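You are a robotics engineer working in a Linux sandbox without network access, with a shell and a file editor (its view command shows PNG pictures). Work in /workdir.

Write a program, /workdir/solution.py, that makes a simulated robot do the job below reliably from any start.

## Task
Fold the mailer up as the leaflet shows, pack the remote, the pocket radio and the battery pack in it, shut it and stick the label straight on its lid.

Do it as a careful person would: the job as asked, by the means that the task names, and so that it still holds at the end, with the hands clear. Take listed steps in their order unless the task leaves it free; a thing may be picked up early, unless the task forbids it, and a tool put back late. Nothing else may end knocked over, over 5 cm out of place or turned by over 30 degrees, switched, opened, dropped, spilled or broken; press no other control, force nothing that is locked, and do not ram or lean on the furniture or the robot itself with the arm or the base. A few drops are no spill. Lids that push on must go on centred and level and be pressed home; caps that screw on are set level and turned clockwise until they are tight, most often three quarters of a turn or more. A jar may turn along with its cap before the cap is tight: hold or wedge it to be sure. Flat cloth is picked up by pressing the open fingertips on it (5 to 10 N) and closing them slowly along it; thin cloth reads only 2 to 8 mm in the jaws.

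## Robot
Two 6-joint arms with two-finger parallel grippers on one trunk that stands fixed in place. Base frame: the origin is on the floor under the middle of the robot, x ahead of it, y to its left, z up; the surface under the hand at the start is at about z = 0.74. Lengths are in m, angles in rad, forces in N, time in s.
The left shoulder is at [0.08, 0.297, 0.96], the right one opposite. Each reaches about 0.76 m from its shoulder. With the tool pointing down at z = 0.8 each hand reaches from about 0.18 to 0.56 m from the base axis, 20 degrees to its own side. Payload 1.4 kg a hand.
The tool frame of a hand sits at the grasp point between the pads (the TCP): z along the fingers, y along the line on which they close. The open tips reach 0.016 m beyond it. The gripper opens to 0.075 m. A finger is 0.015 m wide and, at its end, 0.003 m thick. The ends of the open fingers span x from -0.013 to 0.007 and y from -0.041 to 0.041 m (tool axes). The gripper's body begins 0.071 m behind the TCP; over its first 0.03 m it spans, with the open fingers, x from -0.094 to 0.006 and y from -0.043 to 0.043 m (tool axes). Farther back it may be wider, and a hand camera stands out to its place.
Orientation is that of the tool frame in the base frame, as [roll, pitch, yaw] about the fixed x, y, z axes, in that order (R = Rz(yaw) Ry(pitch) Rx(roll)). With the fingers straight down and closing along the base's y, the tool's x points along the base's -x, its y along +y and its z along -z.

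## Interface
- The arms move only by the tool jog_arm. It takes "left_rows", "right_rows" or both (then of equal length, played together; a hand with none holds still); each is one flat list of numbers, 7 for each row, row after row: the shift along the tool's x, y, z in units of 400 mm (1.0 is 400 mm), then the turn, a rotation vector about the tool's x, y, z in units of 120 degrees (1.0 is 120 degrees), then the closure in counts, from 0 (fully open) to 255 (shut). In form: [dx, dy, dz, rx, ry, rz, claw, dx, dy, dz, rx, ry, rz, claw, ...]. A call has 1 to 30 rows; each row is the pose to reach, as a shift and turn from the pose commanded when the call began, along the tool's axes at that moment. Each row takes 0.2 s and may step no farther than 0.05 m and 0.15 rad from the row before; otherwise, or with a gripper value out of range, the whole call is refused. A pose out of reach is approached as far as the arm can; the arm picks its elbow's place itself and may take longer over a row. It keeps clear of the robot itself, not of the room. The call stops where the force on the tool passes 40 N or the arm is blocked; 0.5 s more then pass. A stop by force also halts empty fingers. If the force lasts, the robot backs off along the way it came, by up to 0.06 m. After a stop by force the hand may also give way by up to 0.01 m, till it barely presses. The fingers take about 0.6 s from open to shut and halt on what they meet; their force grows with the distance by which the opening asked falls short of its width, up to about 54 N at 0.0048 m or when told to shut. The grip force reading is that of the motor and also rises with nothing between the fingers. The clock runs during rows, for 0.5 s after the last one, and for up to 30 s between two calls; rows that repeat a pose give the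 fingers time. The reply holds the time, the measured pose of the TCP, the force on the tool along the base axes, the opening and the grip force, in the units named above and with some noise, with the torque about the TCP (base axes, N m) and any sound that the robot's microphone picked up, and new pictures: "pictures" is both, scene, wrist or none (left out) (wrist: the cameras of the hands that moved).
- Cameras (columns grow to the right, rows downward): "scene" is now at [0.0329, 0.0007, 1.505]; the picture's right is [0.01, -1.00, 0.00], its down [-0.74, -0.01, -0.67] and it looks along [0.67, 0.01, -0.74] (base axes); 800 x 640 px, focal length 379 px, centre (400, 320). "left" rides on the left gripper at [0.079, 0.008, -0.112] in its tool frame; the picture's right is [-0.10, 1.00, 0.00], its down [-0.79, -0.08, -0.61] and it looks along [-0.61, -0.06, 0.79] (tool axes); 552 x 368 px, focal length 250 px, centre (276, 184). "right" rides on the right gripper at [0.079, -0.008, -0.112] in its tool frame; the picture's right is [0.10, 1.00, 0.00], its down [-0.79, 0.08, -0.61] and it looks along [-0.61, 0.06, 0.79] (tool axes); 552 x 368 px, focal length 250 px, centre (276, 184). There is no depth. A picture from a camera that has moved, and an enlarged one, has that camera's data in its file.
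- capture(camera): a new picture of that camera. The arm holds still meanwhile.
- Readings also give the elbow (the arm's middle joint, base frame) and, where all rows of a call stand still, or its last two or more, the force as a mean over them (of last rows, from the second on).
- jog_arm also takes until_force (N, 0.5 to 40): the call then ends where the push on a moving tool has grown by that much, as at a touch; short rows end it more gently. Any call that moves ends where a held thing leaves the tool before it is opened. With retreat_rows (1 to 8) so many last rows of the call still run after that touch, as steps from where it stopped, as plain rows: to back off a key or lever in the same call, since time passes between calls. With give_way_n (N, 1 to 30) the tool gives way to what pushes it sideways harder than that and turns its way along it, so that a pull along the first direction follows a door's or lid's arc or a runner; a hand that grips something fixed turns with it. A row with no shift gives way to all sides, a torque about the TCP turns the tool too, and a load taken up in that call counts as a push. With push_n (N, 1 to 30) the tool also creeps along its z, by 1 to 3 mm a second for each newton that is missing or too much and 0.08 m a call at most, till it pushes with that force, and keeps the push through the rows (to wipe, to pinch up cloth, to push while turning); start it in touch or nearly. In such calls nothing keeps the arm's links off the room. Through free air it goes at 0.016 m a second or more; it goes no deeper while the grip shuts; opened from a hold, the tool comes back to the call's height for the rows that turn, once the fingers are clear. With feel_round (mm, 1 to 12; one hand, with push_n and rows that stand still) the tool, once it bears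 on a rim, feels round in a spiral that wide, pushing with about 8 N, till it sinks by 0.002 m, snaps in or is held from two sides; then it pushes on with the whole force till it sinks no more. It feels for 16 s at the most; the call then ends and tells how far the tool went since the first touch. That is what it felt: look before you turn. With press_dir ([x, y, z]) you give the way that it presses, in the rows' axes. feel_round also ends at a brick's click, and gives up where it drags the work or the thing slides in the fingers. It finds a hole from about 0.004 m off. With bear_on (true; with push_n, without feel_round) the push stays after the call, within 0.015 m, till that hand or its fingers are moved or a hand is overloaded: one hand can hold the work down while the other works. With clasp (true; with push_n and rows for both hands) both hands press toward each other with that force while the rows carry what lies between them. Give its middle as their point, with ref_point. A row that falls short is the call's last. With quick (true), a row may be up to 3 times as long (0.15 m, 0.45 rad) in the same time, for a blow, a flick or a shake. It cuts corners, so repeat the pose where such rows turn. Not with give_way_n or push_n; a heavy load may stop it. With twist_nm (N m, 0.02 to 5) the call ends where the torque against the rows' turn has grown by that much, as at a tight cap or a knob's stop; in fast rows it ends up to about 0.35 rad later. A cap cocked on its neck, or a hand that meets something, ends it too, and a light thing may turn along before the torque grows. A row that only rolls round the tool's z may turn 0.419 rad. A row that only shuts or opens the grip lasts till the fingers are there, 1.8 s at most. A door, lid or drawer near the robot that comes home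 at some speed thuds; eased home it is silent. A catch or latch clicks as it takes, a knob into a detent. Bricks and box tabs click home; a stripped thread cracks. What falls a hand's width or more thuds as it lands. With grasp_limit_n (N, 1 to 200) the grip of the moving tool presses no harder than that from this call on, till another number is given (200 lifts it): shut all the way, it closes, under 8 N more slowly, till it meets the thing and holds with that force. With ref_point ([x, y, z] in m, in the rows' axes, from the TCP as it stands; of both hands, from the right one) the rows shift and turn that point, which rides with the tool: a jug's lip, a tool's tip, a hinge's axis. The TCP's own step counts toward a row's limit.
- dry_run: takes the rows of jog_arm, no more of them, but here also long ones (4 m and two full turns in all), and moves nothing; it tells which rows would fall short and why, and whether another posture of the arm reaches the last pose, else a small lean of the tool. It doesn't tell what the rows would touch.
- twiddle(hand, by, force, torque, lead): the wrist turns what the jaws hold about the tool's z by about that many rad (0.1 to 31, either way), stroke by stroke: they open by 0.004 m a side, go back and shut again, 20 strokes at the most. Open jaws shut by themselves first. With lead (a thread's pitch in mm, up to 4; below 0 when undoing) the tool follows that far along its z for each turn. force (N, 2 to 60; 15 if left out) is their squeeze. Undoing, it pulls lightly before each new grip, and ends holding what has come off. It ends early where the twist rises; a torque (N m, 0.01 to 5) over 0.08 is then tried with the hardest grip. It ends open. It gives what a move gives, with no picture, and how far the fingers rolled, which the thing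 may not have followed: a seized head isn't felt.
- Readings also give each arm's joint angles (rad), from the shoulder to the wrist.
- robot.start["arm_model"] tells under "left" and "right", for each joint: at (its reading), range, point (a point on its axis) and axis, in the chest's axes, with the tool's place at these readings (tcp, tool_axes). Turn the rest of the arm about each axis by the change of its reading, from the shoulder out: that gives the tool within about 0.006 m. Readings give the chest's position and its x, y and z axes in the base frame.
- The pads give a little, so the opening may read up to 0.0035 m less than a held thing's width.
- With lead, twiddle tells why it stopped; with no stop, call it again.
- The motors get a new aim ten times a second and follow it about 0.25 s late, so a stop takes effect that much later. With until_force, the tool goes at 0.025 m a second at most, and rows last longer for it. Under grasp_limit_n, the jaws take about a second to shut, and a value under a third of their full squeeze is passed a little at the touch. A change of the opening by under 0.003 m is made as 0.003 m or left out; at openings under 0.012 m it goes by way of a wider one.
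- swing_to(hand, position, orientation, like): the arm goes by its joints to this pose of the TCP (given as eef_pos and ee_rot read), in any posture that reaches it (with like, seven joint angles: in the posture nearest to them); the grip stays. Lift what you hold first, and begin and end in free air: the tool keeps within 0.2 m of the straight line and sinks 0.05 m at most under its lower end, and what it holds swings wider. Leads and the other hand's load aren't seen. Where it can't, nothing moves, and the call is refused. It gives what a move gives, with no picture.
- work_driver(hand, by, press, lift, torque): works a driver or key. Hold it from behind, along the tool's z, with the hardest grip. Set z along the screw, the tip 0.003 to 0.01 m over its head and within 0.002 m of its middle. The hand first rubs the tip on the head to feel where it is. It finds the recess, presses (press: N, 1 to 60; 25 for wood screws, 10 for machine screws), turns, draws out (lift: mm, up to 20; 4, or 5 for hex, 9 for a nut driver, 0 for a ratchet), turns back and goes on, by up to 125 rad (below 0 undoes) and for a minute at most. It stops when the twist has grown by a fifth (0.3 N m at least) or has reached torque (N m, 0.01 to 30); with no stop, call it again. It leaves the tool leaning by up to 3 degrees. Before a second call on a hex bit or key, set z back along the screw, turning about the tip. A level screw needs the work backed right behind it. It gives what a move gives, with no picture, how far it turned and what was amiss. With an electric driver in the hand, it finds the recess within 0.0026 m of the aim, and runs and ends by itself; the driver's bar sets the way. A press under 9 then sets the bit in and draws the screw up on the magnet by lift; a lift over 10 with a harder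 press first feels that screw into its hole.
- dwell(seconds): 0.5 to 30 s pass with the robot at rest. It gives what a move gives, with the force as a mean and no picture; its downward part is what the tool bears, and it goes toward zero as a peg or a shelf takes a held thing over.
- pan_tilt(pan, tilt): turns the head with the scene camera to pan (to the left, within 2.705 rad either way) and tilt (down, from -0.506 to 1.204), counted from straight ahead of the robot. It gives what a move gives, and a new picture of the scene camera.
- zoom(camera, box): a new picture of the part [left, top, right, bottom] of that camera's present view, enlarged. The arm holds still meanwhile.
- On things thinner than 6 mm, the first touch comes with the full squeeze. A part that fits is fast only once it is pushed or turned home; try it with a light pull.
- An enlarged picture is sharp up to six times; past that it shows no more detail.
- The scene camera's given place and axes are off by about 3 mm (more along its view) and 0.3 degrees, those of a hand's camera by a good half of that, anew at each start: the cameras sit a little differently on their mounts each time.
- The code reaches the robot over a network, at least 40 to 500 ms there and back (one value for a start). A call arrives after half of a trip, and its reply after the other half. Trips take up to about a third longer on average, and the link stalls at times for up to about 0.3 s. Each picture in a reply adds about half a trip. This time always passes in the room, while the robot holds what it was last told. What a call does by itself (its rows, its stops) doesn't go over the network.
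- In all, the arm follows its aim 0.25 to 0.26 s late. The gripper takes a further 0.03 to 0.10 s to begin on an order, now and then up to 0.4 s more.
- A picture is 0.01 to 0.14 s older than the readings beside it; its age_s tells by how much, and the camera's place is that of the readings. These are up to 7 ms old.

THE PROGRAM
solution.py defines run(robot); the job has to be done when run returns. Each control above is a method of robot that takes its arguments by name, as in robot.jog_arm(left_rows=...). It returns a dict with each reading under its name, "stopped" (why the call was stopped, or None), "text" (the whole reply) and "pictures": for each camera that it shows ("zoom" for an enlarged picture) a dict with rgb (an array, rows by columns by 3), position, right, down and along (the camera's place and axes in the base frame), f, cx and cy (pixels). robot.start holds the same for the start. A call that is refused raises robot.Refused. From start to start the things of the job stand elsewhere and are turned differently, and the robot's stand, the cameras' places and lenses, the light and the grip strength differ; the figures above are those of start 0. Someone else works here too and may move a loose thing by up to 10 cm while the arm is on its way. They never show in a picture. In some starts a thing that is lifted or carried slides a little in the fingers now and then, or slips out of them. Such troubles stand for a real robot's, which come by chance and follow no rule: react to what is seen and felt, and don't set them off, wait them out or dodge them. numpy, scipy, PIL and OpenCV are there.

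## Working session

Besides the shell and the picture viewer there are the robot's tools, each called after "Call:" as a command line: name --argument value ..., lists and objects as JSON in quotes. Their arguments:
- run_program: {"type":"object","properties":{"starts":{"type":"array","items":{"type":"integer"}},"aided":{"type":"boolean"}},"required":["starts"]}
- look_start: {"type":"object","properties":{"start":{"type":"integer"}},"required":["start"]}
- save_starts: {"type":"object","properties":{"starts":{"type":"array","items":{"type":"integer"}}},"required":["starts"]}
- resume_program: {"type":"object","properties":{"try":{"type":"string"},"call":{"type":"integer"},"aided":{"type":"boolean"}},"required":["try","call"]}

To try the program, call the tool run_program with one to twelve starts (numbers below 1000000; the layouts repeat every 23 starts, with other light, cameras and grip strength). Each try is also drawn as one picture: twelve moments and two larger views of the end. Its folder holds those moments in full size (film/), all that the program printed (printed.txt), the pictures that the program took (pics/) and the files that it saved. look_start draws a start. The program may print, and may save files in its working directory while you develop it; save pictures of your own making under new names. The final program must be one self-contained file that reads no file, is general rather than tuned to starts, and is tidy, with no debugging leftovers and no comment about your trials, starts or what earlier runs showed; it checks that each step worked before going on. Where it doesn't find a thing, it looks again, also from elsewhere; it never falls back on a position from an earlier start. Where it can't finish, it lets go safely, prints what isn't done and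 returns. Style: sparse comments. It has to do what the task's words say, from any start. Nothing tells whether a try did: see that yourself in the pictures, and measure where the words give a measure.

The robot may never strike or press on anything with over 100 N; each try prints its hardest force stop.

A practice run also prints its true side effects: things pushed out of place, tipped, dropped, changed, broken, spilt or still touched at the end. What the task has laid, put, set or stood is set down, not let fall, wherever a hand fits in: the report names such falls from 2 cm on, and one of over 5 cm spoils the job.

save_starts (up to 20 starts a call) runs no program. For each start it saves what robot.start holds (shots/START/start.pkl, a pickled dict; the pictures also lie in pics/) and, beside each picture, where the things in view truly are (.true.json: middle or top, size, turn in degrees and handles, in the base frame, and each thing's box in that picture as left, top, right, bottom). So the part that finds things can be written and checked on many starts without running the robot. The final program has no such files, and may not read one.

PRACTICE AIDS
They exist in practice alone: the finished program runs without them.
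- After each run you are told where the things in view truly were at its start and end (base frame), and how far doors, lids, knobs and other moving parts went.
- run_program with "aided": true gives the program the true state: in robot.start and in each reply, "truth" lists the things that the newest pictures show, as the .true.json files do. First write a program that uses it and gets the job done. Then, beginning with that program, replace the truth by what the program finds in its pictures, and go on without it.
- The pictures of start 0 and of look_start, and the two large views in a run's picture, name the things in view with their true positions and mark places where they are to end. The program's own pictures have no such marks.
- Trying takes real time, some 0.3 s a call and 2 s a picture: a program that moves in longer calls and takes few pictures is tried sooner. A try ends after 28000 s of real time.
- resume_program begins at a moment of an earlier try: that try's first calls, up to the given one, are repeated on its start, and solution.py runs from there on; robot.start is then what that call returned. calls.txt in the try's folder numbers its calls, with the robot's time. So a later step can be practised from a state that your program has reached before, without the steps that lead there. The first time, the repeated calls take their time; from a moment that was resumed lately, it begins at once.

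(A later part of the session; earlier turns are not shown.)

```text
truly, at the start (base frame, m): mailer middle [0.423, -0.101, 0.741], turned -118.0 degrees; remote middle [0.63, 0.218, 0.748], turned 175.0 degrees; mailer inside top [0.427, -0.103, 0.743], turned -118.0 degrees; pocket radio middle [0.491, 0.216, 0.749], turned 69.0 degrees; battery pack middle [0.648, -0.001, 0.748], turned -24.0 degrees; label middle [0.567, -0.483, 0.815], turned -50.0 degrees; mailer right outer wall middle [0.36, -0.222, 0.741], turned to 0.0 degrees (shut 90.0, open 0.0); mailer right front ear middle [0.279, -0.171, 0.741], turned to -0.0 degrees (shut 90.0, open 0.0); mailer right wall top middle [0.343, -0.253, 0.741], turned to 0.0 degrees (shut 90.0, open 0.0); mailer front wall middle [0.338, -0.056, 0.741], turned to 0.0 degrees (shut 90.0, open 0.0); mailer right inner wall middle [0.327, -0.285, 0.741], turned to 0.0 degrees (shut 90.0, open 0.0); mailer right back ear middle [0.448, -0.259, 0.741], turned to 0.0 degrees (shut 90.0, open 0.0); mailer back wall middle [0.509, -0.146, 0.741], turned to -0.0 degrees (shut 90.0, open 0.0); mailer left outer wall middle [0.487, 0.019, 0.741], turned to 0.0 degrees (shut 90.0, open 0.0); mailer right lid wing middle [0.539, -0.294, 0.741], turned to 0.0 degrees (shut 90.0, open 0.0); mailer left front ear middle [0.399, 0.057, 0.741], turned to -0.0 degrees (shut 90.0, open 0.0)
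truly, at the end (base frame, m): mailer middle [0.377, 0.041, 0.741], turned -64.0 degrees; remote middle [0.413, 0.059, 0.751], turned 117.0 degrees; mailer inside top [0.381, 0.043, 0.743], turned -64.0 degrees; pocket radio middle [0.376, 0.008, 0.752], turned -63.0 degrees; battery pack middle [0.338, 0.078, 0.751], turned -156.0 degrees; label middle [0.391, 0.022, 0.806], turned -64.0 degrees; mailer left wall top middle [0.333, 0.132, 0.807], turned to 82.3 degrees (shut 90.0, open 0.0); mailer left outer wall middle [0.332, 0.134, 0.774], turned to 89.6 degrees (shut 90.0, open 0.0); mailer left inner wall middle [0.335, 0.128, 0.775], turned to 97.0 degrees (shut 90.0, open 0.0); mailer left lid wing middle [0.337, 0.125, 0.78], turned to 89.1 degrees (shut 90.0, open 0.0); mailer left front ear middle [0.301, 0.116, 0.773], turned to 89.6 degrees (shut 90.0, open 0.0); label feeder middle [0.587, -0.467, 0.777], turned -50.0 degrees
truly, parts that move: mailer right outer wall turns from 90 (shut) to 0 (open) degrees: 0 at the start, -0.7 to 90.4 on the way, 89.6 at the end; mailer right front ear turns from 90 (shut) to 0 (open) degrees: -0 at the start, -4.2 to 150.7 on the way, 89.6 at the end; mailer right wall top turns from 90 (shut) to 0 (open) degrees: 0 at the start, -0.4 to 99.3 on the way, 81.7 at the end; mailer front wall turns from 90 (shut) to 0 (open) degrees: 0 at the start, 0 to 136.8 on the way, 89.4 at the end; mailer right inner wall turns from 90 (shut) to 0 (open) degrees: 0 at the start, 0 to 98.7 on the way, 97.6 at the end; mailer right back ear turns from 90 (shut) to 0 (open) degrees: 0 at the start, -24.6 to 168.1 on the way, 89.6 at the end; mailer back wall turns from 90 (shut) to 0 (open) degrees: -0 at the start, -0.7 to 146.8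 on the way, 90.7 at the end; mailer left outer wall turns from 90 (shut) to 0 (open) degrees: 0 at the start, 0 to 90.4 on the way, 89.6 at the end
ALL DONE

start 62: the program ran to its end; ended at 483 s after 236 calls; force stops 0; side effects: none; picture: runs/062_start62/film.png
truly, at the start (base frame, m): mailer middle [0.389, 0.08, 0.741], turned -97.0 degrees; remote middle [0.581, 0.38, 0.748], turned 16.0 degrees; mailer inside top [0.393, 0.079, 0.743], turned -97.0 degrees; pocket radio middle [0.405, 0.415, 0.749], turned 90.0 degrees; battery pack middle [0.562, 0.246, 0.748], turned 178.0 degrees; label middle [0.484, -0.211, 0.815], turned -111.0 degrees; mailer left front ear middle [0.311, 0.219, 0.741], turned to -0.0 degrees (shut 90.0, open 0.0); mailer left wall top middle [0.411, 0.25, 0.741], turned to 0.0 degrees (shut 90.0, open 0.0); mailer left outer wall middle [0.407, 0.215, 0.741], turned to 0.0 degrees (shut 90.0, open 0.0); mailer left inner wall middle [0.416, 0.285, 0.741], turned to 0.0 degrees (shut 90.0, open 0.0); mailer front wall middle [0.294, 0.092, 0.741], turned to 0.0 degrees (shut 90.0, open 0.0); mailer left back ear middle [0.5, 0.195, 0.741], turned to 0.0 degrees (shut 90.0, open 0.0); mailer back wall middle [0.485, 0.067, 0.741], turned to -0.0 degrees (shut 90.0, open 0.0); label feeder middle [0.509, -0.22, 0.777], turned -111.0 degrees; mailer left lid wing middle [0.595, 0.171, 0.741], turned to 0.0 degrees (shut 90.0, open 0.0); mailer right inner wall middle [0.363, -0.126, 0.741], turned to 0.0 degrees (shut 90.0, open 0.0)
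truly, at the end (base frame, m): mailer middle [0.4, 0.122, 0.742], turned -95.0 degrees; remote middle [0.401, 0.53, 0.748], turned -1.0 degrees; mailer inside top [0.404, 0.121, 0.743], turned -95.0 degrees; pocket radio middle [0.443, 0.43, 0.749], turned 90.0 degrees; battery pack middle [0.308, 0.447, 0.748], turned -45.0 degrees; label middle [0.484, -0.211, 0.815], turned -111.0 degrees; mailer left front ear middle [0.343, 0.256, 0.772], turned to -0.9 degrees (shut 90.0, open 0.0); mailer left inner wall middle [0.42, 0.328, 0.742], turned to -0.1 degrees (shut 90.0, open 0.0); mailer left wall top middle [0.417, 0.293, 0.742], turned to 0.4 degrees (shut 90.0, open 0.0); mailer left outer wall middle [0.413, 0.257, 0.742], turned to 0.0 degrees (shut 90.0, open 0.0); mailer front wall middle [0.331, 0.128, 0.773], turned to 79.2 degrees (shut 90.0, open 0.0); label feeder middle [0.509, -0.22, 0.777], turned -111.0 degrees; mailer left back ear middle [0.5, 0.241, 0.761], turned to 0.1 degrees (shut 90.0, open 0.0)
truly, parts that move: mailer left front ear turns from 90 (shut) to 0 (open) degrees: -0 at the start, -5.9 to 0.2 on the way, -0.9 at the end; mailer left wall top turns from 90 (shut) to 0 (open) degrees: 0 at the start, 0 to 0.5 on the way, 0.4 at the end; mailer left outer wall turns from 90 (shut) to 0 (open) degrees: 0 at the start, 0 to 0.2 on the way, 0 at the end; mailer left inner wall turns from 90 (shut) to 0 (open) degrees: 0 at the start, -0.1 to 0 on the way, -0.1 at the end; mailer front wall turns from 90 (shut) to 0 (open) degrees: 0 at the start, 0 to 137.8 on the way, 79.2 at the end; mailer left back ear turns from 90 (shut) to 0 (open) degrees: 0 at the start, 0 to 0.1 on the way, 0.1 at the end; mailer back wall turns from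 90 (shut) to 0 (open) degrees: -0 at the start, -2.3 to 86.3 on the way, 38.9 at the end; mailer left lid wing turns from 90 (shut) to 0 (open) degrees: 0 at the start, -0.3 to 37.4 on the way, 17.7 at the end
GAVE UP raise the back wall ['insist:2496']

start 65: the program ran to its end; ended at 1387 s after 594 calls; force stops 1, the hardest at 40 N; side effects: none; picture: runs/062_start65/film.png
truly, at the start (base frame, m): mailer middle [0.4, -0.008, 0.741], turned -72.0 degrees; remote middle [0.437, 0.304, 0.748], turned 79.0 degrees; mailer inside top [0.403, -0.007, 0.743], turned -72.0 degrees; pocket radio middle [0.678, 0.426, 0.749], turned -9.0 degrees; battery pack middle [0.538, 0.316, 0.748], turned -7.0 degrees; label middle [0.5, -0.379, 0.815], turned -53.0 degrees; label feeder middle [0.521, -0.364, 0.777], turned -53.0 degrees; mailer right front ear middle [0.35, -0.16, 0.741], turned to -0.0 degrees (shut 90.0, open 0.0); mailer right inner wall middle [0.465, -0.205, 0.741], turned to 0.0 degrees (shut 90.0, open 0.0); mailer right wall top middle [0.454, -0.171, 0.741], turned to 0.0 degrees (shut 90.0, open 0.0); mailer right outer wall middle [0.443, -0.137, 0.741], turned to 0.0 degrees (shut 90.0, open 0.0); mailer left inner wall middle [0.334, 0.188, 0.741], turned to 0.0 degrees (shut 90.0, open 0.0); mailer front wall middle [0.308, -0.039, 0.741], turned to 0.0 degrees (shut 90.0, open 0.0)
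truly, at the end (base frame, m): mailer middle [0.381, 0.05, 0.741], turned -77.0 degrees; remote middle [0.421, 0.046, 0.751], turned -78.0 degrees; battery pack middle [0.348, 0.097, 0.751], turned -77.0 degrees; label middle [0.389, 0.03, 0.806], turned -77.0 degrees; label feeder middle [0.521, -0.364, 0.777], turned -53.0 degrees; mailer left wall top middle [0.358, 0.148, 0.807], turned to 83.4 degrees (shut 90.0, open 0.0); mailer left front ear middle [0.323, 0.139, 0.773], turned to 89.6 degrees (shut 90.0, open 0.0); mailer left outer wall middle [0.357, 0.151, 0.774], turned to 89.6 degrees (shut 90.0, open 0.0); mailer left inner wall middle [0.359, 0.144, 0.775], turned to 95.9 degrees (shut 90.0, open 0.0); mailer left lid wing middle [0.36, 0.14, 0.78], turned to 89.1 degrees (shut 90.0, open 0.0)
truly, parts that move: mailer right front ear turns from 90 (shut) to 0 (open) degrees: -0 at the start, -0.5 to 150.4 on the way, 89.6 at the end; mailer right inner wall turns from 90 (shut) to 0 (open) degrees: 0 at the start, 0 to 109.5 on the way, 97.1 at the end; mailer right wall top turns from 90 (shut) to 0 (open) degrees: 0 at the start, -0.4 to 98.3 on the way, 82.2 at the end; mailer right outer wall turns from 90 (shut) to 0 (open) degrees: 0 at the start, -0.6 to 90.4 on the way, 89.6 at the end; mailer left inner wall turns from 90 (shut) to 0 (open) degrees: 0 at the start, -0.1 to 109.2 on the way, 95.9 at the end; mailer front wall turns from 90 (shut) to 0 (open) degrees: 0 at the start, 0 to 134.4 on the way, 89.3 at the end; mailer left wall top turns from 90 (shut) to 0 (open) degrees: 0 at the start, 0 to 99.6 on the way, 83.4 at the end; mailer left outer wall turns from 90 (shut) to 0 (open) degrees: 0 at the start, 0 to 90.4 on the way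, 89.6 at the end
ALL DONE

start 63: the program ran to its end; ended at 1502 s after 718 calls; force stops 2, the hardest at 40 N; side effects: none; picture: runs/062_start63/film.png
truly, at the start (base frame, m): mailer middle [0.451, 0.028, 0.741], turned 156.0 degrees; remote middle [0.39, 0.325, 0.748], turned 90.0 degrees; mailer inside top [0.449, 0.024, 0.743], turned 156.0 degrees; pocket radio middle [0.521, 0.345, 0.749], turned -101.0 degrees; battery pack middle [0.549, 0.239, 0.748], turned 156.0 degrees; label middle [0.405, -0.385, 0.815], turned -90.0 degrees; mailer right lid wing middle [0.266, -0.099, 0.741], turned to 0.0 degrees (shut 90.0, open 0.0); mailer right back ear middle [0.294, -0.006, 0.741], turned to 0.0 degrees (shut 90.0, open 0.0); mailer lid middle [0.372, -0.146, 0.741], turned to 0.0 degrees (shut 90.0, open 0.0); mailer back wall middle [0.411, -0.06, 0.741], turned to -0.0 degrees (shut 90.0, open 0.0); mailer right outer wall middle [0.327, 0.084, 0.741], turned to 0.0 degrees (shut 90.0, open 0.0); mailer tuck flap middle [0.334, -0.229, 0.741], turned to -0.0 degrees (shut 90.0, open 0.0); mailer right wall top middle [0.294, 0.099, 0.741], turned to 0.0 degrees (shut 90.0, open 0.0); mailer right inner wall middle [0.262, 0.114, 0.741], turned to 0.0 degrees (shut 90.0, open 0.0); mailer left lid wing middle [0.477, -0.195, 0.741], turned to 0.0 degrees (shut 90.0, open 0.0); mailer right front ear middle [0.373, 0.168, 0.741], turned to -0.0 degrees (shut 90.0, open 0.0)
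truly, at the end (base frame, m): mailer middle [0.383, 0.048, 0.741], turned -91.0 degrees; remote middle [0.423, 0.047, 0.751], turned -89.0 degrees; pocket radio middle [0.364, 0.013, 0.752], turned 91.0 degrees; battery pack middle [0.362, 0.101, 0.751], turned -3.0 degrees; label middle [0.405, -0.385, 0.815], turned -90.0 degrees; label feeder middle [0.431, -0.385, 0.777], turned -90.0 degrees; mailer left lid wing middle [0.38, 0.14, 0.821], turned to 88.4 degrees (shut 90.0, open 0.0); mailer left wall top middle [0.384, 0.148, 0.807], turned to 83.0 degrees (shut 90.0, open 0.0); mailer left outer wall middle [0.384, 0.151, 0.774], turned to 89.6 degrees (shut 90.0, open 0.0); mailer left inner wall middle [0.384, 0.144, 0.775], turned to 96.3 degrees (shut 90.0, open 0.0)
truly, parts that move: mailer right lid wing turns from 90 (shut) to 0 (open) degrees: 0 at the start, -3.7 to 145 on the way, 88.3 at the end; mailer right back ear turns from 90 (shut) to 0 (open) degrees: 0 at the start, -23.3 to 152.9 on the way, 89.6 at the end; mailer lid turns from 90 (shut) to 0 (open) degrees: 0 at the start, -44.1 to 87.3 on the way, 55.9 at the end; mailer back wall turns from 90 (shut) to 0 (open) degrees: -0 at the start, -1 to 146.2 on the way, 91.2 at the end; mailer right outer wall turns from 90 (shut) to 0 (open) degrees: 0 at the start, -0.6 to 90.4 on the way, 89.6 at the end; mailer tuck flap turns from 90 (shut) to 0 (open) degrees: -0 at the start, -0 to 140.7 on the way, 54.1 at the end; mailer right wall top turns from 90 (shut) to 0 (open) degrees: 0 at the start, -0.6 to 98.1 on the way, 82.8 at the end; mailer right inner wall turns from 90 (shut) to 0 (open) degrees: 0 at the start, 0 to 106.3 on the way, 96.6 at the end
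GAVE UP shut the lid ['insist:2496']

start 64: the program ran to its end; ended at 1452 s after 627 calls; force stops 0; side effects: none; picture: runs/062_start64/film.png
truly, at the start (base frame, m): mailer middle [0.453, -0.076, 0.741], turned -135.0 degrees; remote middle [0.331, 0.254, 0.748], turned 85.0 degrees; mailer inside top [0.456, -0.079, 0.743], turned -135.0 degrees; pocket radio middle [0.321, 0.115, 0.749], turned -89.0 degrees; battery pack middle [0.465, 0.249, 0.748], turned -41.0 degrees; label middle [0.356, -0.506, 0.815], turned -78.0 degrees; mailer right outer wall middle [0.357, -0.172, 0.741], turned to 0.0 degrees (shut 90.0, open 0.0); mailer right wall top middle [0.331, -0.197, 0.741], turned to 0.0 degrees (shut 90.0, open 0.0); mailer right inner wall middle [0.306, -0.222, 0.741], turned to 0.0 degrees (shut 90.0, open 0.0); mailer right front ear middle [0.295, -0.099, 0.741], turned to -0.0 degrees (shut 90.0, open 0.0); mailer right back ear middle [0.429, -0.234, 0.741], turned to 0.0 degrees (shut 90.0, open 0.0); mailer front wall middle [0.385, -0.008, 0.741], turned to 0.0 degrees (shut 90.0, open 0.0); mailer back wall middle [0.521, -0.144, 0.741], turned to -0.0 degrees (shut 90.0, open 0.0); mailer right lid wing middle [0.506, -0.294, 0.741], turned to 0.0 degrees (shut 90.0, open 0.0); mailer lid middle [0.588, -0.212, 0.741], turned to 0.0 degrees (shut 90.0, open 0.0); mailer left outer wall middle [0.549, 0.02, 0.741], turned to 0.0 degrees (shut 90.0, open 0.0)
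truly, at the end (base frame, m): mailer middle [0.394, 0.051, 0.741], turned -91.0 degrees; remote middle [0.434, 0.047, 0.751], turned -89.0 degrees; pocket radio middle [0.379, 0.02, 0.752], turned 91.0 degrees; battery pack middle [0.378, 0.108, 0.751], turned 176.0 degrees; label middle [0.356, -0.506, 0.815], turned -78.0 degrees; label feeder middle [0.382, -0.5, 0.777], turned -78.0 degrees; mailer left wall top middle [0.396, 0.151, 0.807], turned to 82.8 degrees (shut 90.0, open 0.0); mailer left outer wall middle [0.396, 0.155, 0.774], turned to 89.6 degrees (shut 90.0, open 0.0); mailer left inner wall middle [0.396, 0.148, 0.775], turned to 96.5 degrees (shut 90.0, open 0.0); mailer left lid wing middle [0.396, 0.143, 0.78], turned to 89.6 degrees (shut 90.0, open 0.0)
truly, parts that move: mailer right outer wall turns from 90 (shut) to 0 (open) degrees: 0 at the start, -0.6 to 90.4 on the way, 89.6 at the end; mailer right wall top turns from 90 (shut) to 0 (open) degrees: 0 at the start, -0.4 to 98.1 on the way, 84 at the end; mailer right inner wall turns from 90 (shut) to 0 (open) degrees: 0 at the start, 0 to 109 on the way, 95.3 at the end; mailer right front ear turns from 90 (shut) to 0 (open) degrees: -0 at the start, -4.3 to 151.7 on the way, 89.6 at the end; mailer right back ear turns from 90 (shut) to 0 (open) degrees: 0 at the start, -24.8 to 150.6 on the way, 89.6 at the end; mailer front wall turns from 90 (shut) to 0 (open) degrees: 0 at the start, 0 to 136.8 on the way, 89.3 at the end; mailer back wall turns from 90 (shut) to 0 (open) degrees: -0 at the start, -1.1 to 146.8 on the way, 90.6 at the end; mailer right lid wing turns from 90 (shut) to 0 (open) degrees: 0 at the start, -8.5 to 152.1 on the way, 89.1 at the end
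GAVE UP stick the label on ['insist:2496']

start 66: the program ran to its end; ended at 1085 s after 486 calls; force stops 0; side effects: none; picture: runs/062_start66/film.png
truly, at the start (base frame, m): mailer middle [0.381, -0.013, 0.741], turned -109.0 degrees; remote middle [0.466, 0.384, 0.748], turned -158.0 degrees; mailer inside top [0.385, -0.014, 0.743], turned -109.0 degrees; pocket radio middle [0.303, 0.35, 0.749], turned -60.0 degrees; battery pack middle [0.333, 0.22, 0.748], turned 100.0 degrees; label middle [0.457, -0.351, 0.815], turned -102.0 degrees; mailer left front ear middle [0.334, 0.14, 0.741], turned to -0.0 degrees (shut 90.0, open 0.0); mailer left inner wall middle [0.45, 0.183, 0.741], turned to 0.0 degrees (shut 90.0, open 0.0); mailer left wall top middle [0.438, 0.149, 0.741], turned to 0.0 degrees (shut 90.0, open 0.0); mailer left outer wall middle [0.426, 0.115, 0.741], turned to 0.0 degrees (shut 90.0, open 0.0); label feeder middle [0.482, -0.356, 0.777], turned -102.0 degrees; mailer front wall middle [0.29, 0.019, 0.741], turned to 0.0 degrees (shut 90.0, open 0.0); mailer right inner wall middle [0.312, -0.208, 0.741], turned to 0.0 degrees (shut 90.0, open 0.0); mailer left back ear middle [0.514, 0.077, 0.741], turned to 0.0 degrees (shut 90.0, open 0.0); mailer right wall top middle [0.324, -0.175, 0.741], turned to 0.0 degrees (shut 90.0, open 0.0); mailer right outer wall middle [0.336, -0.141, 0.741], turned to 0.0 degrees (shut 90.0, open 0.0)
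truly, at the end (base frame, m): mailer middle [0.386, 0.056, 0.741], turned -91.0 degrees; remote middle [0.425, 0.054, 0.751], turned 91.0 degrees; pocket radio middle [0.367, 0.028, 0.752], turned 89.0 degrees; battery pack middle [0.368, 0.11, 0.751], turned -2.0 degrees; label middle [0.393, 0.035, 0.806], turned -91.0 degrees; label feeder middle [0.482, -0.356, 0.777], turned -102.0 degrees; mailer left wall top middle [0.388, 0.156, 0.807], turned to 85.3 degrees (shut 90.0, open 0.0); mailer left front ear middle [0.353, 0.157, 0.773], turned to 89.6 degrees (shut 90.0, open 0.0); mailer left outer wall middle [0.389, 0.16, 0.774], turned to 89.6 degrees (shut 90.0, open 0.0); mailer left inner wall middle [0.388, 0.152, 0.775], turned to 94.0 degrees (shut 90.0, open 0.0); mailer left lid wing middle [0.389, 0.148, 0.78], turned to 89.1 degrees (shut 90.0, open 0.0)
truly, parts that move: mailer left front ear turns from 90 (shut) to 0 (open) degrees: -0 at the start, -6.2 to 152.3 on the way, 89.6 at the end; mailer left inner wall turns from 90 (shut) to 0 (open) degrees: 0 at the start, -0.1 to 99 on the way, 94 at the end; mailer left wall top turns from 90 (shut) to 0 (open) degrees: 0 at the start, 0 to 98.3 on the way, 85.3 at the end; mailer left outer wall turns from 90 (shut) to 0 (open) degrees: 0 at the start, 0 to 90.4 on the way, 89.6 at the end; mailer front wall turns from 90 (shut) to 0 (open) degrees: 0 at the start, 0 to 137.9 on the way, 89.4 at the end; mailer right inner wall turns from 90 (shut) to 0 (open) degrees: 0 at the start, 0 to 109.2 on the way, 98.3 at the end; mailer left back ear turns from 90 (shut) to 0 (open) degrees: 0 at the start, -26.9 to 152.3 on the way, 89.6 at the end; mailer right wall top turns from 90 (shut) to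 0 (open) degrees: 0 at the start, -0.4 to 98.1 on the way, 81 at the end
ALL DONE

start 67: the program ran to its end; ended at 1171 s after 574 calls; force stops 0; side effects: none; picture: runs/062_start67/film.png
truly, at the start (base frame, m): mailer middle [0.37, -0.042, 0.741], turned -70.0 degrees; remote middle [0.383, 0.291, 0.748], turned -82.0 degrees; mailer inside top [0.374, -0.04, 0.743], turned -70.0 degrees; pocket radio middle [0.279, 0.26, 0.749], turned -178.0 degrees; battery pack middle [0.551, 0.279, 0.748], turned -56.0 degrees; label middle [0.483, -0.35, 0.815], turned -106.0 degrees; mailer front wall middle [0.28, -0.075, 0.741], turned to 0.0 degrees (shut 90.0, open 0.0); mailer right front ear middle [0.325, -0.195, 0.741], turned to -0.0 degrees (shut 90.0, open 0.0); mailer left front ear middle [0.236, 0.046, 0.741], turned to -0.0 degrees (shut 90.0, open 0.0); mailer right outer wall middle [0.417, -0.169, 0.741], turned to 0.0 degrees (shut 90.0, open 0.0); mailer left outer wall middle [0.323, 0.086, 0.741], turned to 0.0 degrees (shut 90.0, open 0.0); mailer right wall top middle [0.429, -0.203, 0.741], turned to 0.0 degrees (shut 90.0, open 0.0); mailer left wall top middle [0.311, 0.12, 0.741], turned to 0.0 degrees (shut 90.0, open 0.0); mailer back wall middle [0.461, -0.008, 0.741], turned to -0.0 degrees (shut 90.0, open 0.0); mailer right inner wall middle [0.441, -0.236, 0.741], turned to 0.0 degrees (shut 90.0, open 0.0); mailer left inner wall middle [0.299, 0.153, 0.741], turned to 0.0 degrees (shut 90.0, open 0.0)
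truly, at the end (base frame, m): mailer middle [0.403, 0.057, 0.741], turned -91.0 degrees; remote middle [0.443, 0.054, 0.751], turned -90.0 degrees; pocket radio middle [0.384, 0.028, 0.752], turned -91.0 degrees; battery pack middle [0.384, 0.111, 0.751], turned 179.0 degrees; label middle [0.412, 0.036, 0.806], turned -91.0 degrees; label feeder middle [0.509, -0.357, 0.777], turned -106.0 degrees; mailer left wall top middle [0.404, 0.157, 0.807], turned to 80.7 degrees (shut 90.0, open 0.0); mailer left front ear middle [0.369, 0.158, 0.773], turned to 89.6 degrees (shut 90.0, open 0.0); mailer left outer wall middle [0.405, 0.16, 0.774], turned to 89.6 degrees (shut 90.0, open 0.0); mailer left inner wall middle [0.404, 0.153, 0.776], turned to 98.5 degrees (shut 90.0, open 0.0); mailer left lid wing middle [0.405, 0.149, 0.78], turned to 90.3 degrees (shut 90.0, open 0.0)
truly, parts that move: mailer front wall turns from 90 (shut) to 0 (open) degrees: 0 at the start, 0 to 137 on the way, 89.4 at the end; mailer right front ear turns from 90 (shut) to 0 (open) degrees: -0 at the start, -4.6 to 151.7 on the way, 89.6 at the end; mailer left front ear turns from 90 (shut) to 0 (open) degrees: -0 at the start, -4.6 to 153.9 on the way, 89.6 at the end; mailer right outer wall turns from 90 (shut) to 0 (open) degrees: 0 at the start, -0.5 to 90.4 on the way, 89.6 at the end; mailer left outer wall turns from 90 (shut) to 0 (open) degrees: 0 at the start, 0 to 90.4 on the way, 89.6 at the end; mailer right wall top turns from 90 (shut) to 0 (open) degrees: 0 at the start, -0.5 to 98.2 on the way, 81.5 at the end; mailer left wall top turns from 90 (shut) to 0 (open) degrees: 0 at the start, 0 to 99.6 on the way, 80.7 at the end; mailer back wall turns from 90 (shut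) to 0 (open) degrees: -0 at the start, -2.6 to 148.7 on the way, 90.7 at the end
ALL DONE

start 54: the program ran to its end; ended at 421 s after 193 calls; force stops 8, the hardest at 47 N; side effects: none; picture: runs/062_start54/film.png
truly, at the start (base frame, m): mailer middle [0.468, 0.08, 0.741], turned -149.0 degrees; remote middle [0.489, 0.441, 0.748], turned 2.0 degrees; mailer inside top [0.47, 0.077, 0.743], turned -149.0 degrees; pocket radio middle [0.337, 0.305, 0.749], turned 157.0 degrees; battery pack middle [0.465, 0.342, 0.748], turned -20.0 degrees; label middle [0.461, -0.322, 0.815], turned -127.0 degrees; mailer right inner wall middle [0.291, -0.028, 0.741], turned to 0.0 degrees (shut 90.0, open 0.0); mailer right wall top middle [0.321, -0.009, 0.741], turned to 0.0 degrees (shut 90.0, open 0.0); mailer right outer wall middle [0.352, 0.01, 0.741], turned to 0.0 degrees (shut 90.0, open 0.0); mailer right front ear middle [0.308, 0.095, 0.741], turned to -0.0 degrees (shut 90.0, open 0.0); mailer right back ear middle [0.408, -0.068, 0.741], turned to 0.0 degrees (shut 90.0, open 0.0); mailer front wall middle [0.417, 0.163, 0.741], turned to 0.0 degrees (shut 90.0, open 0.0); mailer right lid wing middle [0.469, -0.144, 0.741], turned to 0.0 degrees (shut 90.0, open 0.0); mailer back wall middle [0.518, -0.002, 0.741], turned to -0.0 degrees (shut 90.0, open 0.0); mailer lid middle [0.568, -0.083, 0.741], turned to 0.0 degrees (shut 90.0, open 0.0); mailer left front ear middle [0.528, 0.229, 0.741], turned to -0.0 degrees (shut 90.0, open 0.0)
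truly, at the end (base frame, m): mailer middle [0.414, 0.001, 0.742], turned -90.0 degrees; remote middle [0.489, 0.441, 0.748], turned 2.0 degrees; mailer inside top [0.418, 0.001, 0.743], turned -90.0 degrees; pocket radio middle [0.339, 0.382, 0.749], turned -179.0 degrees; battery pack middle [0.465, 0.342, 0.748], turned -20.0 degrees; label middle [0.461, -0.321, 0.815], turned -127.0 degrees; mailer right inner wall middle [0.413, -0.206, 0.742], turned to 0.1 degrees (shut 90.0, open 0.0); mailer right wall top middle [0.413, -0.171, 0.742], turned to -0.1 degrees (shut 90.0, open 0.0); mailer left lid wing middle [0.569, 0.116, 0.833], turned to 10.0 degrees (shut 90.0, open 0.0); mailer right outer wall middle [0.413, -0.135, 0.742], turned to 0.0 degrees (shut 90.0, open 0.0); mailer right front ear middle [0.343, -0.127, 0.772], turned to -0.8 degrees (shut 90.0, open 0.0); mailer left back ear middle [0.501, 0.129, 0.763], turned to 0.1 degrees (shut 90.0, open 0.0); mailer right back ear middle [0.5, -0.128, 0.763], turned to 0.1 degrees (shut 90.0, open 0.0); label feeder middle [0.482, -0.337, 0.777], turned -127.0 degrees; mailer lid middle [0.571, 0.0, 0.829], turned to 0.5 degrees (shut 90.0, open 0.0); mailer left wall top middle [0.414, 0.173, 0.742], turned to 0.8 degrees (shut 90.0, open 0.0)
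truly, parts that move: mailer right inner wall turns from 90 (shut) to 0 (open) degrees: 0 at the start, 0 to 0.3 on the way, 0.1 at the end; mailer right wall top turns from 90 (shut) to 0 (open) degrees: 0 at the start, -0.3 to 0 on the way, -0.1 at the end; mailer right outer wall turns from 90 (shut) to 0 (open) degrees: 0 at the start, -0.1 to 1.2 on the way, 0 at the end; mailer right front ear turns from 90 (shut) to 0 (open) degrees: -0 at the start, -6.9 to 0.6 on the way, -0.8 at the end; mailer right back ear turns from 90 (shut) to 0 (open) degrees: 0 at the start, 0 to 0.1 on the way, 0.1 at the end; mailer front wall turns from 90 (shut) to 0 (open) degrees: 0 at the start, -0.1 to 138.2 on the way, 79.5 at the end; mailer right lid wing turns from 90 (shut) to 0 (open) degrees: 0 at the start, 0 to 0 on the way, 0 at the end; mailer back wall turns from 90 (shut) to 0 (open) degrees: -0 at the start, -1.2 to 93.1 on the way, 43 at the end
GAVE UP raise the back wall ['insist:2496']

start 56: the program ran to its end; ended at 1295 s after 595 calls; force stops 0; side effects: none; picture: runs/062_start56/film.png
truly, at the start (base frame, m): mailer middle [0.391, -0.101, 0.741], turned -87.0 degrees; remote middle [0.361, 0.38, 0.748], turned -149.0 degrees; mailer inside top [0.395, -0.101, 0.743], turned -87.0 degrees; pocket radio middle [0.285, 0.229, 0.749], turned -46.0 degrees; battery pack middle [0.539, 0.112, 0.748], turned -2.0 degrees; label middle [0.362, -0.459, 0.815], turned -52.0 degrees; mailer front wall middle [0.295, -0.106, 0.741], turned to 0.0 degrees (shut 90.0, open 0.0); mailer right front ear middle [0.303, -0.235, 0.741], turned to -0.0 degrees (shut 90.0, open 0.0); mailer right outer wall middle [0.399, -0.237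, 0.741], turned to 0.0 degrees (shut 90.0, open 0.0); mailer left front ear middle [0.29, 0.022, 0.741], turned to -0.0 degrees (shut 90.0, open 0.0); mailer left outer wall middle [0.384, 0.034, 0.741], turned to 0.0 degrees (shut 90.0, open 0.0); mailer right wall top middle [0.4, -0.273, 0.741], turned to 0.0 degrees (shut 90.0, open 0.0); mailer back wall middle [0.488, -0.096, 0.741], turned to -0.0 degrees (shut 90.0, open 0.0); mailer left wall top middle [0.382, 0.07, 0.741], turned to 0.0 degrees (shut 90.0, open 0.0); mailer right inner wall middle [0.402, -0.308, 0.741], turned to 0.0 degrees (shut 90.0, open 0.0); mailer right back ear middle [0.493, -0.225, 0.741], turned to 0.0 degrees (shut 90.0, open 0.0)
truly, at the end (base frame, m): mailer middle [0.385, 0.043, 0.741], turned -78.0 degrees; remote middle [0.424, 0.052, 0.751], turned 102.0 degrees; pocket radio middle [0.374, 0.01, 0.752], turned -77.0 degrees; battery pack middle [0.354, 0.092, 0.751], turned -78.0 degrees; label middle [0.362, -0.459, 0.815], turned -52.0 degrees; label feeder middle [0.383, -0.443, 0.777], turned -52.0 degrees; mailer left wall top middle [0.363, 0.141, 0.807], turned to 83.6 degrees (shut 90.0, open 0.0); mailer left lid wing middle [0.361, 0.132, 0.819], turned to 89.9 degrees (shut 90.0, open 0.0); mailer left outer wall middle [0.363, 0.144, 0.774], turned to 89.6 degrees (shut 90.0, open 0.0); mailer left inner wall middle [0.364, 0.137, 0.775], turned to 95.7 degrees (shut 90.0, open 0.0)
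truly, parts that move: mailer front wall turns from 90 (shut) to 0 (open) degrees: 0 at the start, 0 to 138.1 on the way, 91.1 at the end; mailer right front ear turns from 90 (shut) to 0 (open) degrees: -0 at the start, -6.5 to 152.9 on the way, 89.6 at the end; mailer right outer wall turns from 90 (shut) to 0 (open) degrees: 0 at the start, -0.5 to 90.4 on the way, 89.6 at the end; mailer left front ear turns from 90 (shut) to 0 (open) degrees: -0 at the start, -6.5 to 151.8 on the way, 89.6 at the end; mailer left outer wall turns from 90 (shut) to 0 (open) degrees: 0 at the start, 0 to 90.5 on the way, 89.6 at the end; mailer right wall top turns from 90 (shut) to 0 (open) degrees: 0 at the start, -0.5 to 98.3 on the way, 82.6 at the end; mailer back wall turns from 90 (shut) to 0 (open) degrees: -0 at the start, -1.1 to 149.1 on the way, 91.2 at the end; mailer left wall top turns from 90 (shut) to 0 (open) degrees: 0 at the start, -0.2 to 99.9 on the way, 83.6 at the end
GAVE UP shut the lid ['insist:2496']
```

```bash
cd /workdir; ls src tmp | head -80; wc -l src/*; for s in 50 63 56 62 54 47 64; do echo "== $s"; grep -E "^(GAVE|ALL DONE|CRASH)|^[a-z][a-z ]+: " runs/062_start$s/log.txt | cut -c1-160 | tail -12; done
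```

```text
src:
a_core.py
b_model.py
c_robot.py
d_see.py
d_track.py
e_survey.py
f_plan.py
f_slide.py
g_fold.py
h_shut.py
i_pack.py
j_label.py
k_run.py
x_dev.py

tmp:
a1.py
a2.py
a3.py
a4.py
a5.py
a6.py
a7.py
a8.py
a9.py
all.png
b1.py
b2.py
b3.py
bounds.pkl
c1.py
c10.py
c2.py
c3.py
c4.py
c5.py
c6.py
c7.py
c8.py
c9.py
cal1.pkl
cal1.py
cal2.py
cal3.py
cal4.py
clean.py
e059.py
e060.py
e1.py
e10.py
e11.py
e12.py
e13.py
e14.py
e15.py
e16.py
e17.py
e18.py
e18b.py
e19.py
e19b.py
e2.py
e20.py
e20b.py
e21.py
e21b.py
e22.py
e22b.py
e23.py
e23b.py
e24.py
e24b.py
e25.py
e25b.py
e26.py
e27.py
e28.py
e29.py
e3.py
   120 src/a_core.py
   104 src/b_model.py
   377 src/c_robot.py
   263 src/d_see.py
   154 src/d_track.py
   202 src/e_survey.py
   106 src/f_plan.py
    93 src/f_slide.py
   487 src/g_fold.py
   125 src/h_shut.py
   181 src/i_pack.py
   112 src/j_label.py
   187 src/k_run.py
   128 src/x_dev.py
  2639 total
== 50
crease the front wall: 14 degrees short
raise the back wall: 2 degrees short
fold a left ear in: 38 degrees short
shut the lid: 29 degrees short
shut the lid: 29 degrees short
shut the lid: the left hand did not arrive
shut the lid: 29 degrees short
shut the lid: 29 degrees short
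shut the lid: 29 degrees short
GAVE UP shut the lid ['insist:2496']
== 63
lay the mailer straight: a hand met something
crease the back wall: a hand met something
raise the back wall: 21 degrees short
raise the back wall: 0 degrees short
fold a left ear in: 35 degrees short
shut the lid: 63 degrees short
shut the lid: the left hand did not arrive
shut the lid: the left hand did not arrive
shut the lid: 30 degrees short
shut the lid: 30 degrees short
shut the lid: 30 degrees short
GAVE UP shut the lid ['insist:2496']
== 56
crease the front wall: 14 degrees short
crease the front wall: 6 degrees short
fold a left ear in: 37 degrees short
shut the lid: 30 degrees short
shut the lid: 30 degrees short
shut the lid: 30 degrees short
shut the lid: 29 degrees short
shut the lid: 30 degrees short
shut the lid: 29 degrees short
GAVE UP shut the lid ['insist:2496']
== 62
crease the back wall: 29 degrees short
crease the back wall: 29 degrees short
crease the back wall: 28 degrees short
raise the back wall: the left arm cannot reach the lid
raise the back wall: the left arm cannot reach the lid
raise the back wall: the left arm cannot reach the lid
raise the back wall: the left arm cannot reach the lid
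raise the back wall: the left arm cannot reach the lid
raise the back wall: the left arm cannot reach the lid
GAVE UP raise the back wall ['insist:2496']
== 54
lay the mailer straight: a hand met something
crease the back wall: a hand met something
raise the back wall: a hand met something
raise the back wall: a hand met something
raise the back wall: a hand met something
raise the back wall: a hand met something
raise the back wall: a hand met something
raise the back wall: a hand met something
GAVE UP raise the back wall ['insist:2496']
== 47
raise the back wall: 7 degrees short
raise the back wall: 0 degrees short
lock the left side: a hand met something
lock the left side: a hand met something
lock the left side: a hand met something
lock the left side: a hand met something
lock the left side: a hand met something
lock the left side: a hand met something
GAVE UP lock the left side ['insist:2496']
== 64
raise the back wall: 1 degrees short
fold a left ear in: 32 degrees short
shut the lid: 57 degrees short
shut the lid: 57 degrees short
shut the lid: 55 degrees short
stick the label on: the right hand has no room at the label
stick the label on: the right hand has no room at the label
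stick the label on: the right hand has no room at the label
stick the label on: the right hand has no room at the label
stick the label on: the right hand has no room at the label
stick the label on: the right hand has no room at the label
GAVE UP stick the label on ['insist:2496']
```

```bash
cd /workdir; cat src/h_shut.py
```

```text
# ---------------------------------------------------------------- the lid
def twist(job, arm, panel, point, directions, most):
    """Take a panel by its faces and turn it about its crease, as far as the wrist allows."""
    bot, holder = job.bot, other(job, arm)
    first, lid = job.angles.get(panel, 0), job.angles.get('lid', 0)

    def state(angle):
        return {panel: angle, 'lid': np.interp(angle, (first, first + 40), (lid, 0))}

    def held(angle, direction, flip, back=0):
        return by_faces(job, panel, state(angle), point, direction, flip, back)
    arc, beside = np.linspace(first, 0.88 * most - 10, 7), holder.balls(holder.q, holder.gap)
    option, _ = choose(job, arm, lambda *o: [held(first, *o, 0.045)] + [held(a, *o) for a in arc], (directions, (1, -1)),
                       [{panel: a} for a in (first, *arc)], 0.003, beside, 'a fold of the lid', [panel])
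    last = arc[-1]
    while last < most:
        q = arm.joints_for(held(last + 2, *option), margin=-0.3)[0]
        balls = arm.balls(q, 0)
        if arm.slack(q) < 0.06 or min(gap_to_balls(balls, beside).min(), gap_to_blocks(balls, blocks(job, skip=[panel])).min()) < 0.002:
            break
        last += 2
    go(job, arm, held(first, *option, 0.045), claw_for(0.05))
    bot.move({arm: held(first, *option)})
    bot.grip({arm: SHUT}, grasp_limit_n=200)
    say(job, arm, f'{panel} held {arm.gap}')
    bot.move({arm: [held(a, *option) for a in np.linspace(first, last, 10)[1:]]}, speed=0.12)
    say(job, arm, f'{panel} {last}')
    bot.wait(4)
    job.angles.update(state(0.57 * last))
    bot.move({arm: [held(a, *option) for a in np.linspace(last, 0.58 * last, 5)[1:]]})
    bot.grip({arm: claw_for(0.025)})
    bot.move({arm: held(0.58 * last, *option, 0.05)})


def pinch_wing(job, arm):
    """With one finger behind the lid, the hand pushes its wing over and squeezes it, so that it stays turned in."""
    bot, holder = job.bot, other(job, arm)
    wing = 'wing' + side_of(job, arm)[1]

    def pinch(angle, tilt, roll, out=0, gap=None):
        gap = gap or (40 * sin(angle) + 8) / 1000
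        return inward(job, arm, (92 + 40 * cos(angle) + out, 70 - 500 * gap, 140), 180, tilt, roll), claw_for(gap)
    first = job.angles[wing] - 8
    option, _ = choose(job, arm, lambda *o: [pinch(first, *o, 22)[0], pinch(160, *o)[0]], ((55, 62, 48, 40), (0, 180)), [{}, {}], 0.03, holder.balls(holder.q, 0),
                       'a wing', [wing])
    go(job, arm, *pinch(first, *option, 22))
    for part in ((first, 75, 90), (110, 130), (145, 160)):
        bot.move({arm: [pinch(a, *option) for a in part]}, speed=0.08, rest=2)
        say(job, arm, f'pinch {part[-1]} {arm.gap}')
    bot.wait(5)
    bot.move({arm: [pinch(145, *option, 0, 0.04), pinch(125, *option, 0, 0.075)]}, speed=0.05, rest=2)
    bot.move({arm: pinch(65, *option, 22, 0.075)}, speed=0.12)
    job.look(**{wing: 90})


def fold_wing(job, arm):
    s, letter = side_of(job, arm)
    if job.angles['wing' + letter] < 50:
        twist(job, arm, 'wing' + letter, (s * 120, 203), [-90 - s * tilt for tilt in (70, 62, 55)], 130)
    pinch_wing(job, arm)


def fold_flap(job, arm):
    twist(job, arm, 'flap', (30, 282), (-135, -120, -150), 100)


def fingertip_on(job, arm, panel, y, lean, side, roll, **angles):
    """Shut fingertips on the middle line of a panel's outer face; the hand leans to its own side and toward the front."""
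    T = inward(job, arm, job.on(panel, 0, y, 0, **angles), 180, side, roll)
    return touching(hinge(apply(T, [0, 0, TIP]), job.way(1, 0, 0), rad(lean)) @ T, job.normal(panel, **angles))


def shut_lid(job):
    """The left hand leads the lid down by its flap and tucks the flap in behind the front wall, while the right bears on the lid's hinge."""
    bot, left, right = job.bot, job.left, job.right
    first = job.angles['lid'], job.angles['flap']
    lead = np.linspace(first, (max(45, first[0] + 2), 64), 5)
    tuck = [(max(lid, lead[-1, 0]), flap) for lid, flap in ((48, 78), (50, 92), (52, 104), (54, 113), (56, 114), (62, 113), (68, 112), (73, 108))]
    trimming = 0.8 * job.B[:3, 1:3] @ job.B[:3, 1:3].T

    def pusher(lid, flap, more, *turn):
        return fingertip_on(job, left, 'flap', 293, np.interp(lid + flap, (50, 120, 180), (0, 10, 45)) + more, *turn, lid=lid, flap=flap)

    def presser(lid, more, *turn):
        return fingertip_on(job, left, 'lid', 225, 25 + more, *turn, lid=lid)

    def brace(lid, *turn):
        return fingertip_on(job, right, 'lid', 155, *turn, lid=lid)

    def on_flap(lid, flap):
        return pusher(lid, flap, *lefts), np.interp(flap, (45, 64, 92, 114), (1, 2.5, 7, 9)) * job.normal('flap', lid=lid, flap=flap)

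    def bearing(lid, force):
        return right.pressing(brace(lid, *rights), force * job.normal('lid', lid=lid + 8))
    arc = [lead[-1], *tuck[1::2]]
    states = [{'lid': lid, 'flap': flap} for lid, flap in arc]
    lefts, swept = choose(job, left, lambda *o: [pusher(*p, *o) for p in (first, *arc)] + [presser(90, *o)], ((0, 8, -8), (30, 38, 20, 46), (0, 180)),
                          [{}, *states, {'lid': 90, 'flap': 90}], name='the tuck flap')
    rights, _ = choose(job, right, lambda *o: [shifted(brace(lid, *o), h * UP) for lid, h in ((45, 0.03), (45, 0), (90, 0))],
                       ((10, 20, 0, -10), (30, 38, 20, 46), (0, -45, 180)), [{'lid': lid} for lid in (45, 45, 90)], 0, swept[1:], 'the lid')
    go(job, left, shifted(pusher(*first, *lefts), -0.02 * job.normal('flap')), SHUT)
    for lid, flap in lead:
        bot.steer({left: on_flap(lid, flap)}, trimming, speed=0.08)
        say(job, left, f'lead {lid:.0f} {flap:.0f} trim {_f(left.trim * 1e3)}')
    job.angles.update(states[0])
    go(job, right, shifted(brace(lid, *rights), 0.02 * UP), SHUT)
    bot.move({right: [brace(lid, *rights), bearing(lid, 2)]}, speed=0.08)
    for lid, flap in tuck:
        bot.steer({left: on_flap(lid, flap)}, trimming, {right: bearing(lid, np.interp(flap, (70, 92, 106), (3, 8, 15)))}, speed=0.06)
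        say(job, left, f'tuck {lid:.0f} {flap} trim {_f(left.trim * 1e3)}')
        say(job, right, '    ')
    bot.move({left: [pusher(73, 99, *lefts), shifted(pusher(73, 99, *lefts), job.way(0, -0.025, 0.028))], right: bearing(74, 14)}, speed=0.06)
    job.angles.update(lid=72, flap=98)
    go(job, left, presser(60, *lefts))
    say(job, left, 'over')
    bot.move({left: [presser(80, *lefts), left.pressing(presser(90, *lefts), -8 * UP)], right: [bearing(80, 10), brace(85, *rights)]}, speed=0.06)
    bot.move({right: shifted(brace(85, *rights), 0.05 * UP)})
    bot.wait(5)
    say(job, left, 'home')
    bot.move({left: [presser(lid, *lefts) for lid in (90, 75, 55)]}, speed=0.1)
    job.angles.update(lid=58, flap=45)
    job.free_view()
    job.look(failed={'lid': 56, 'flap': 45}, lid=90, flap=90)
```

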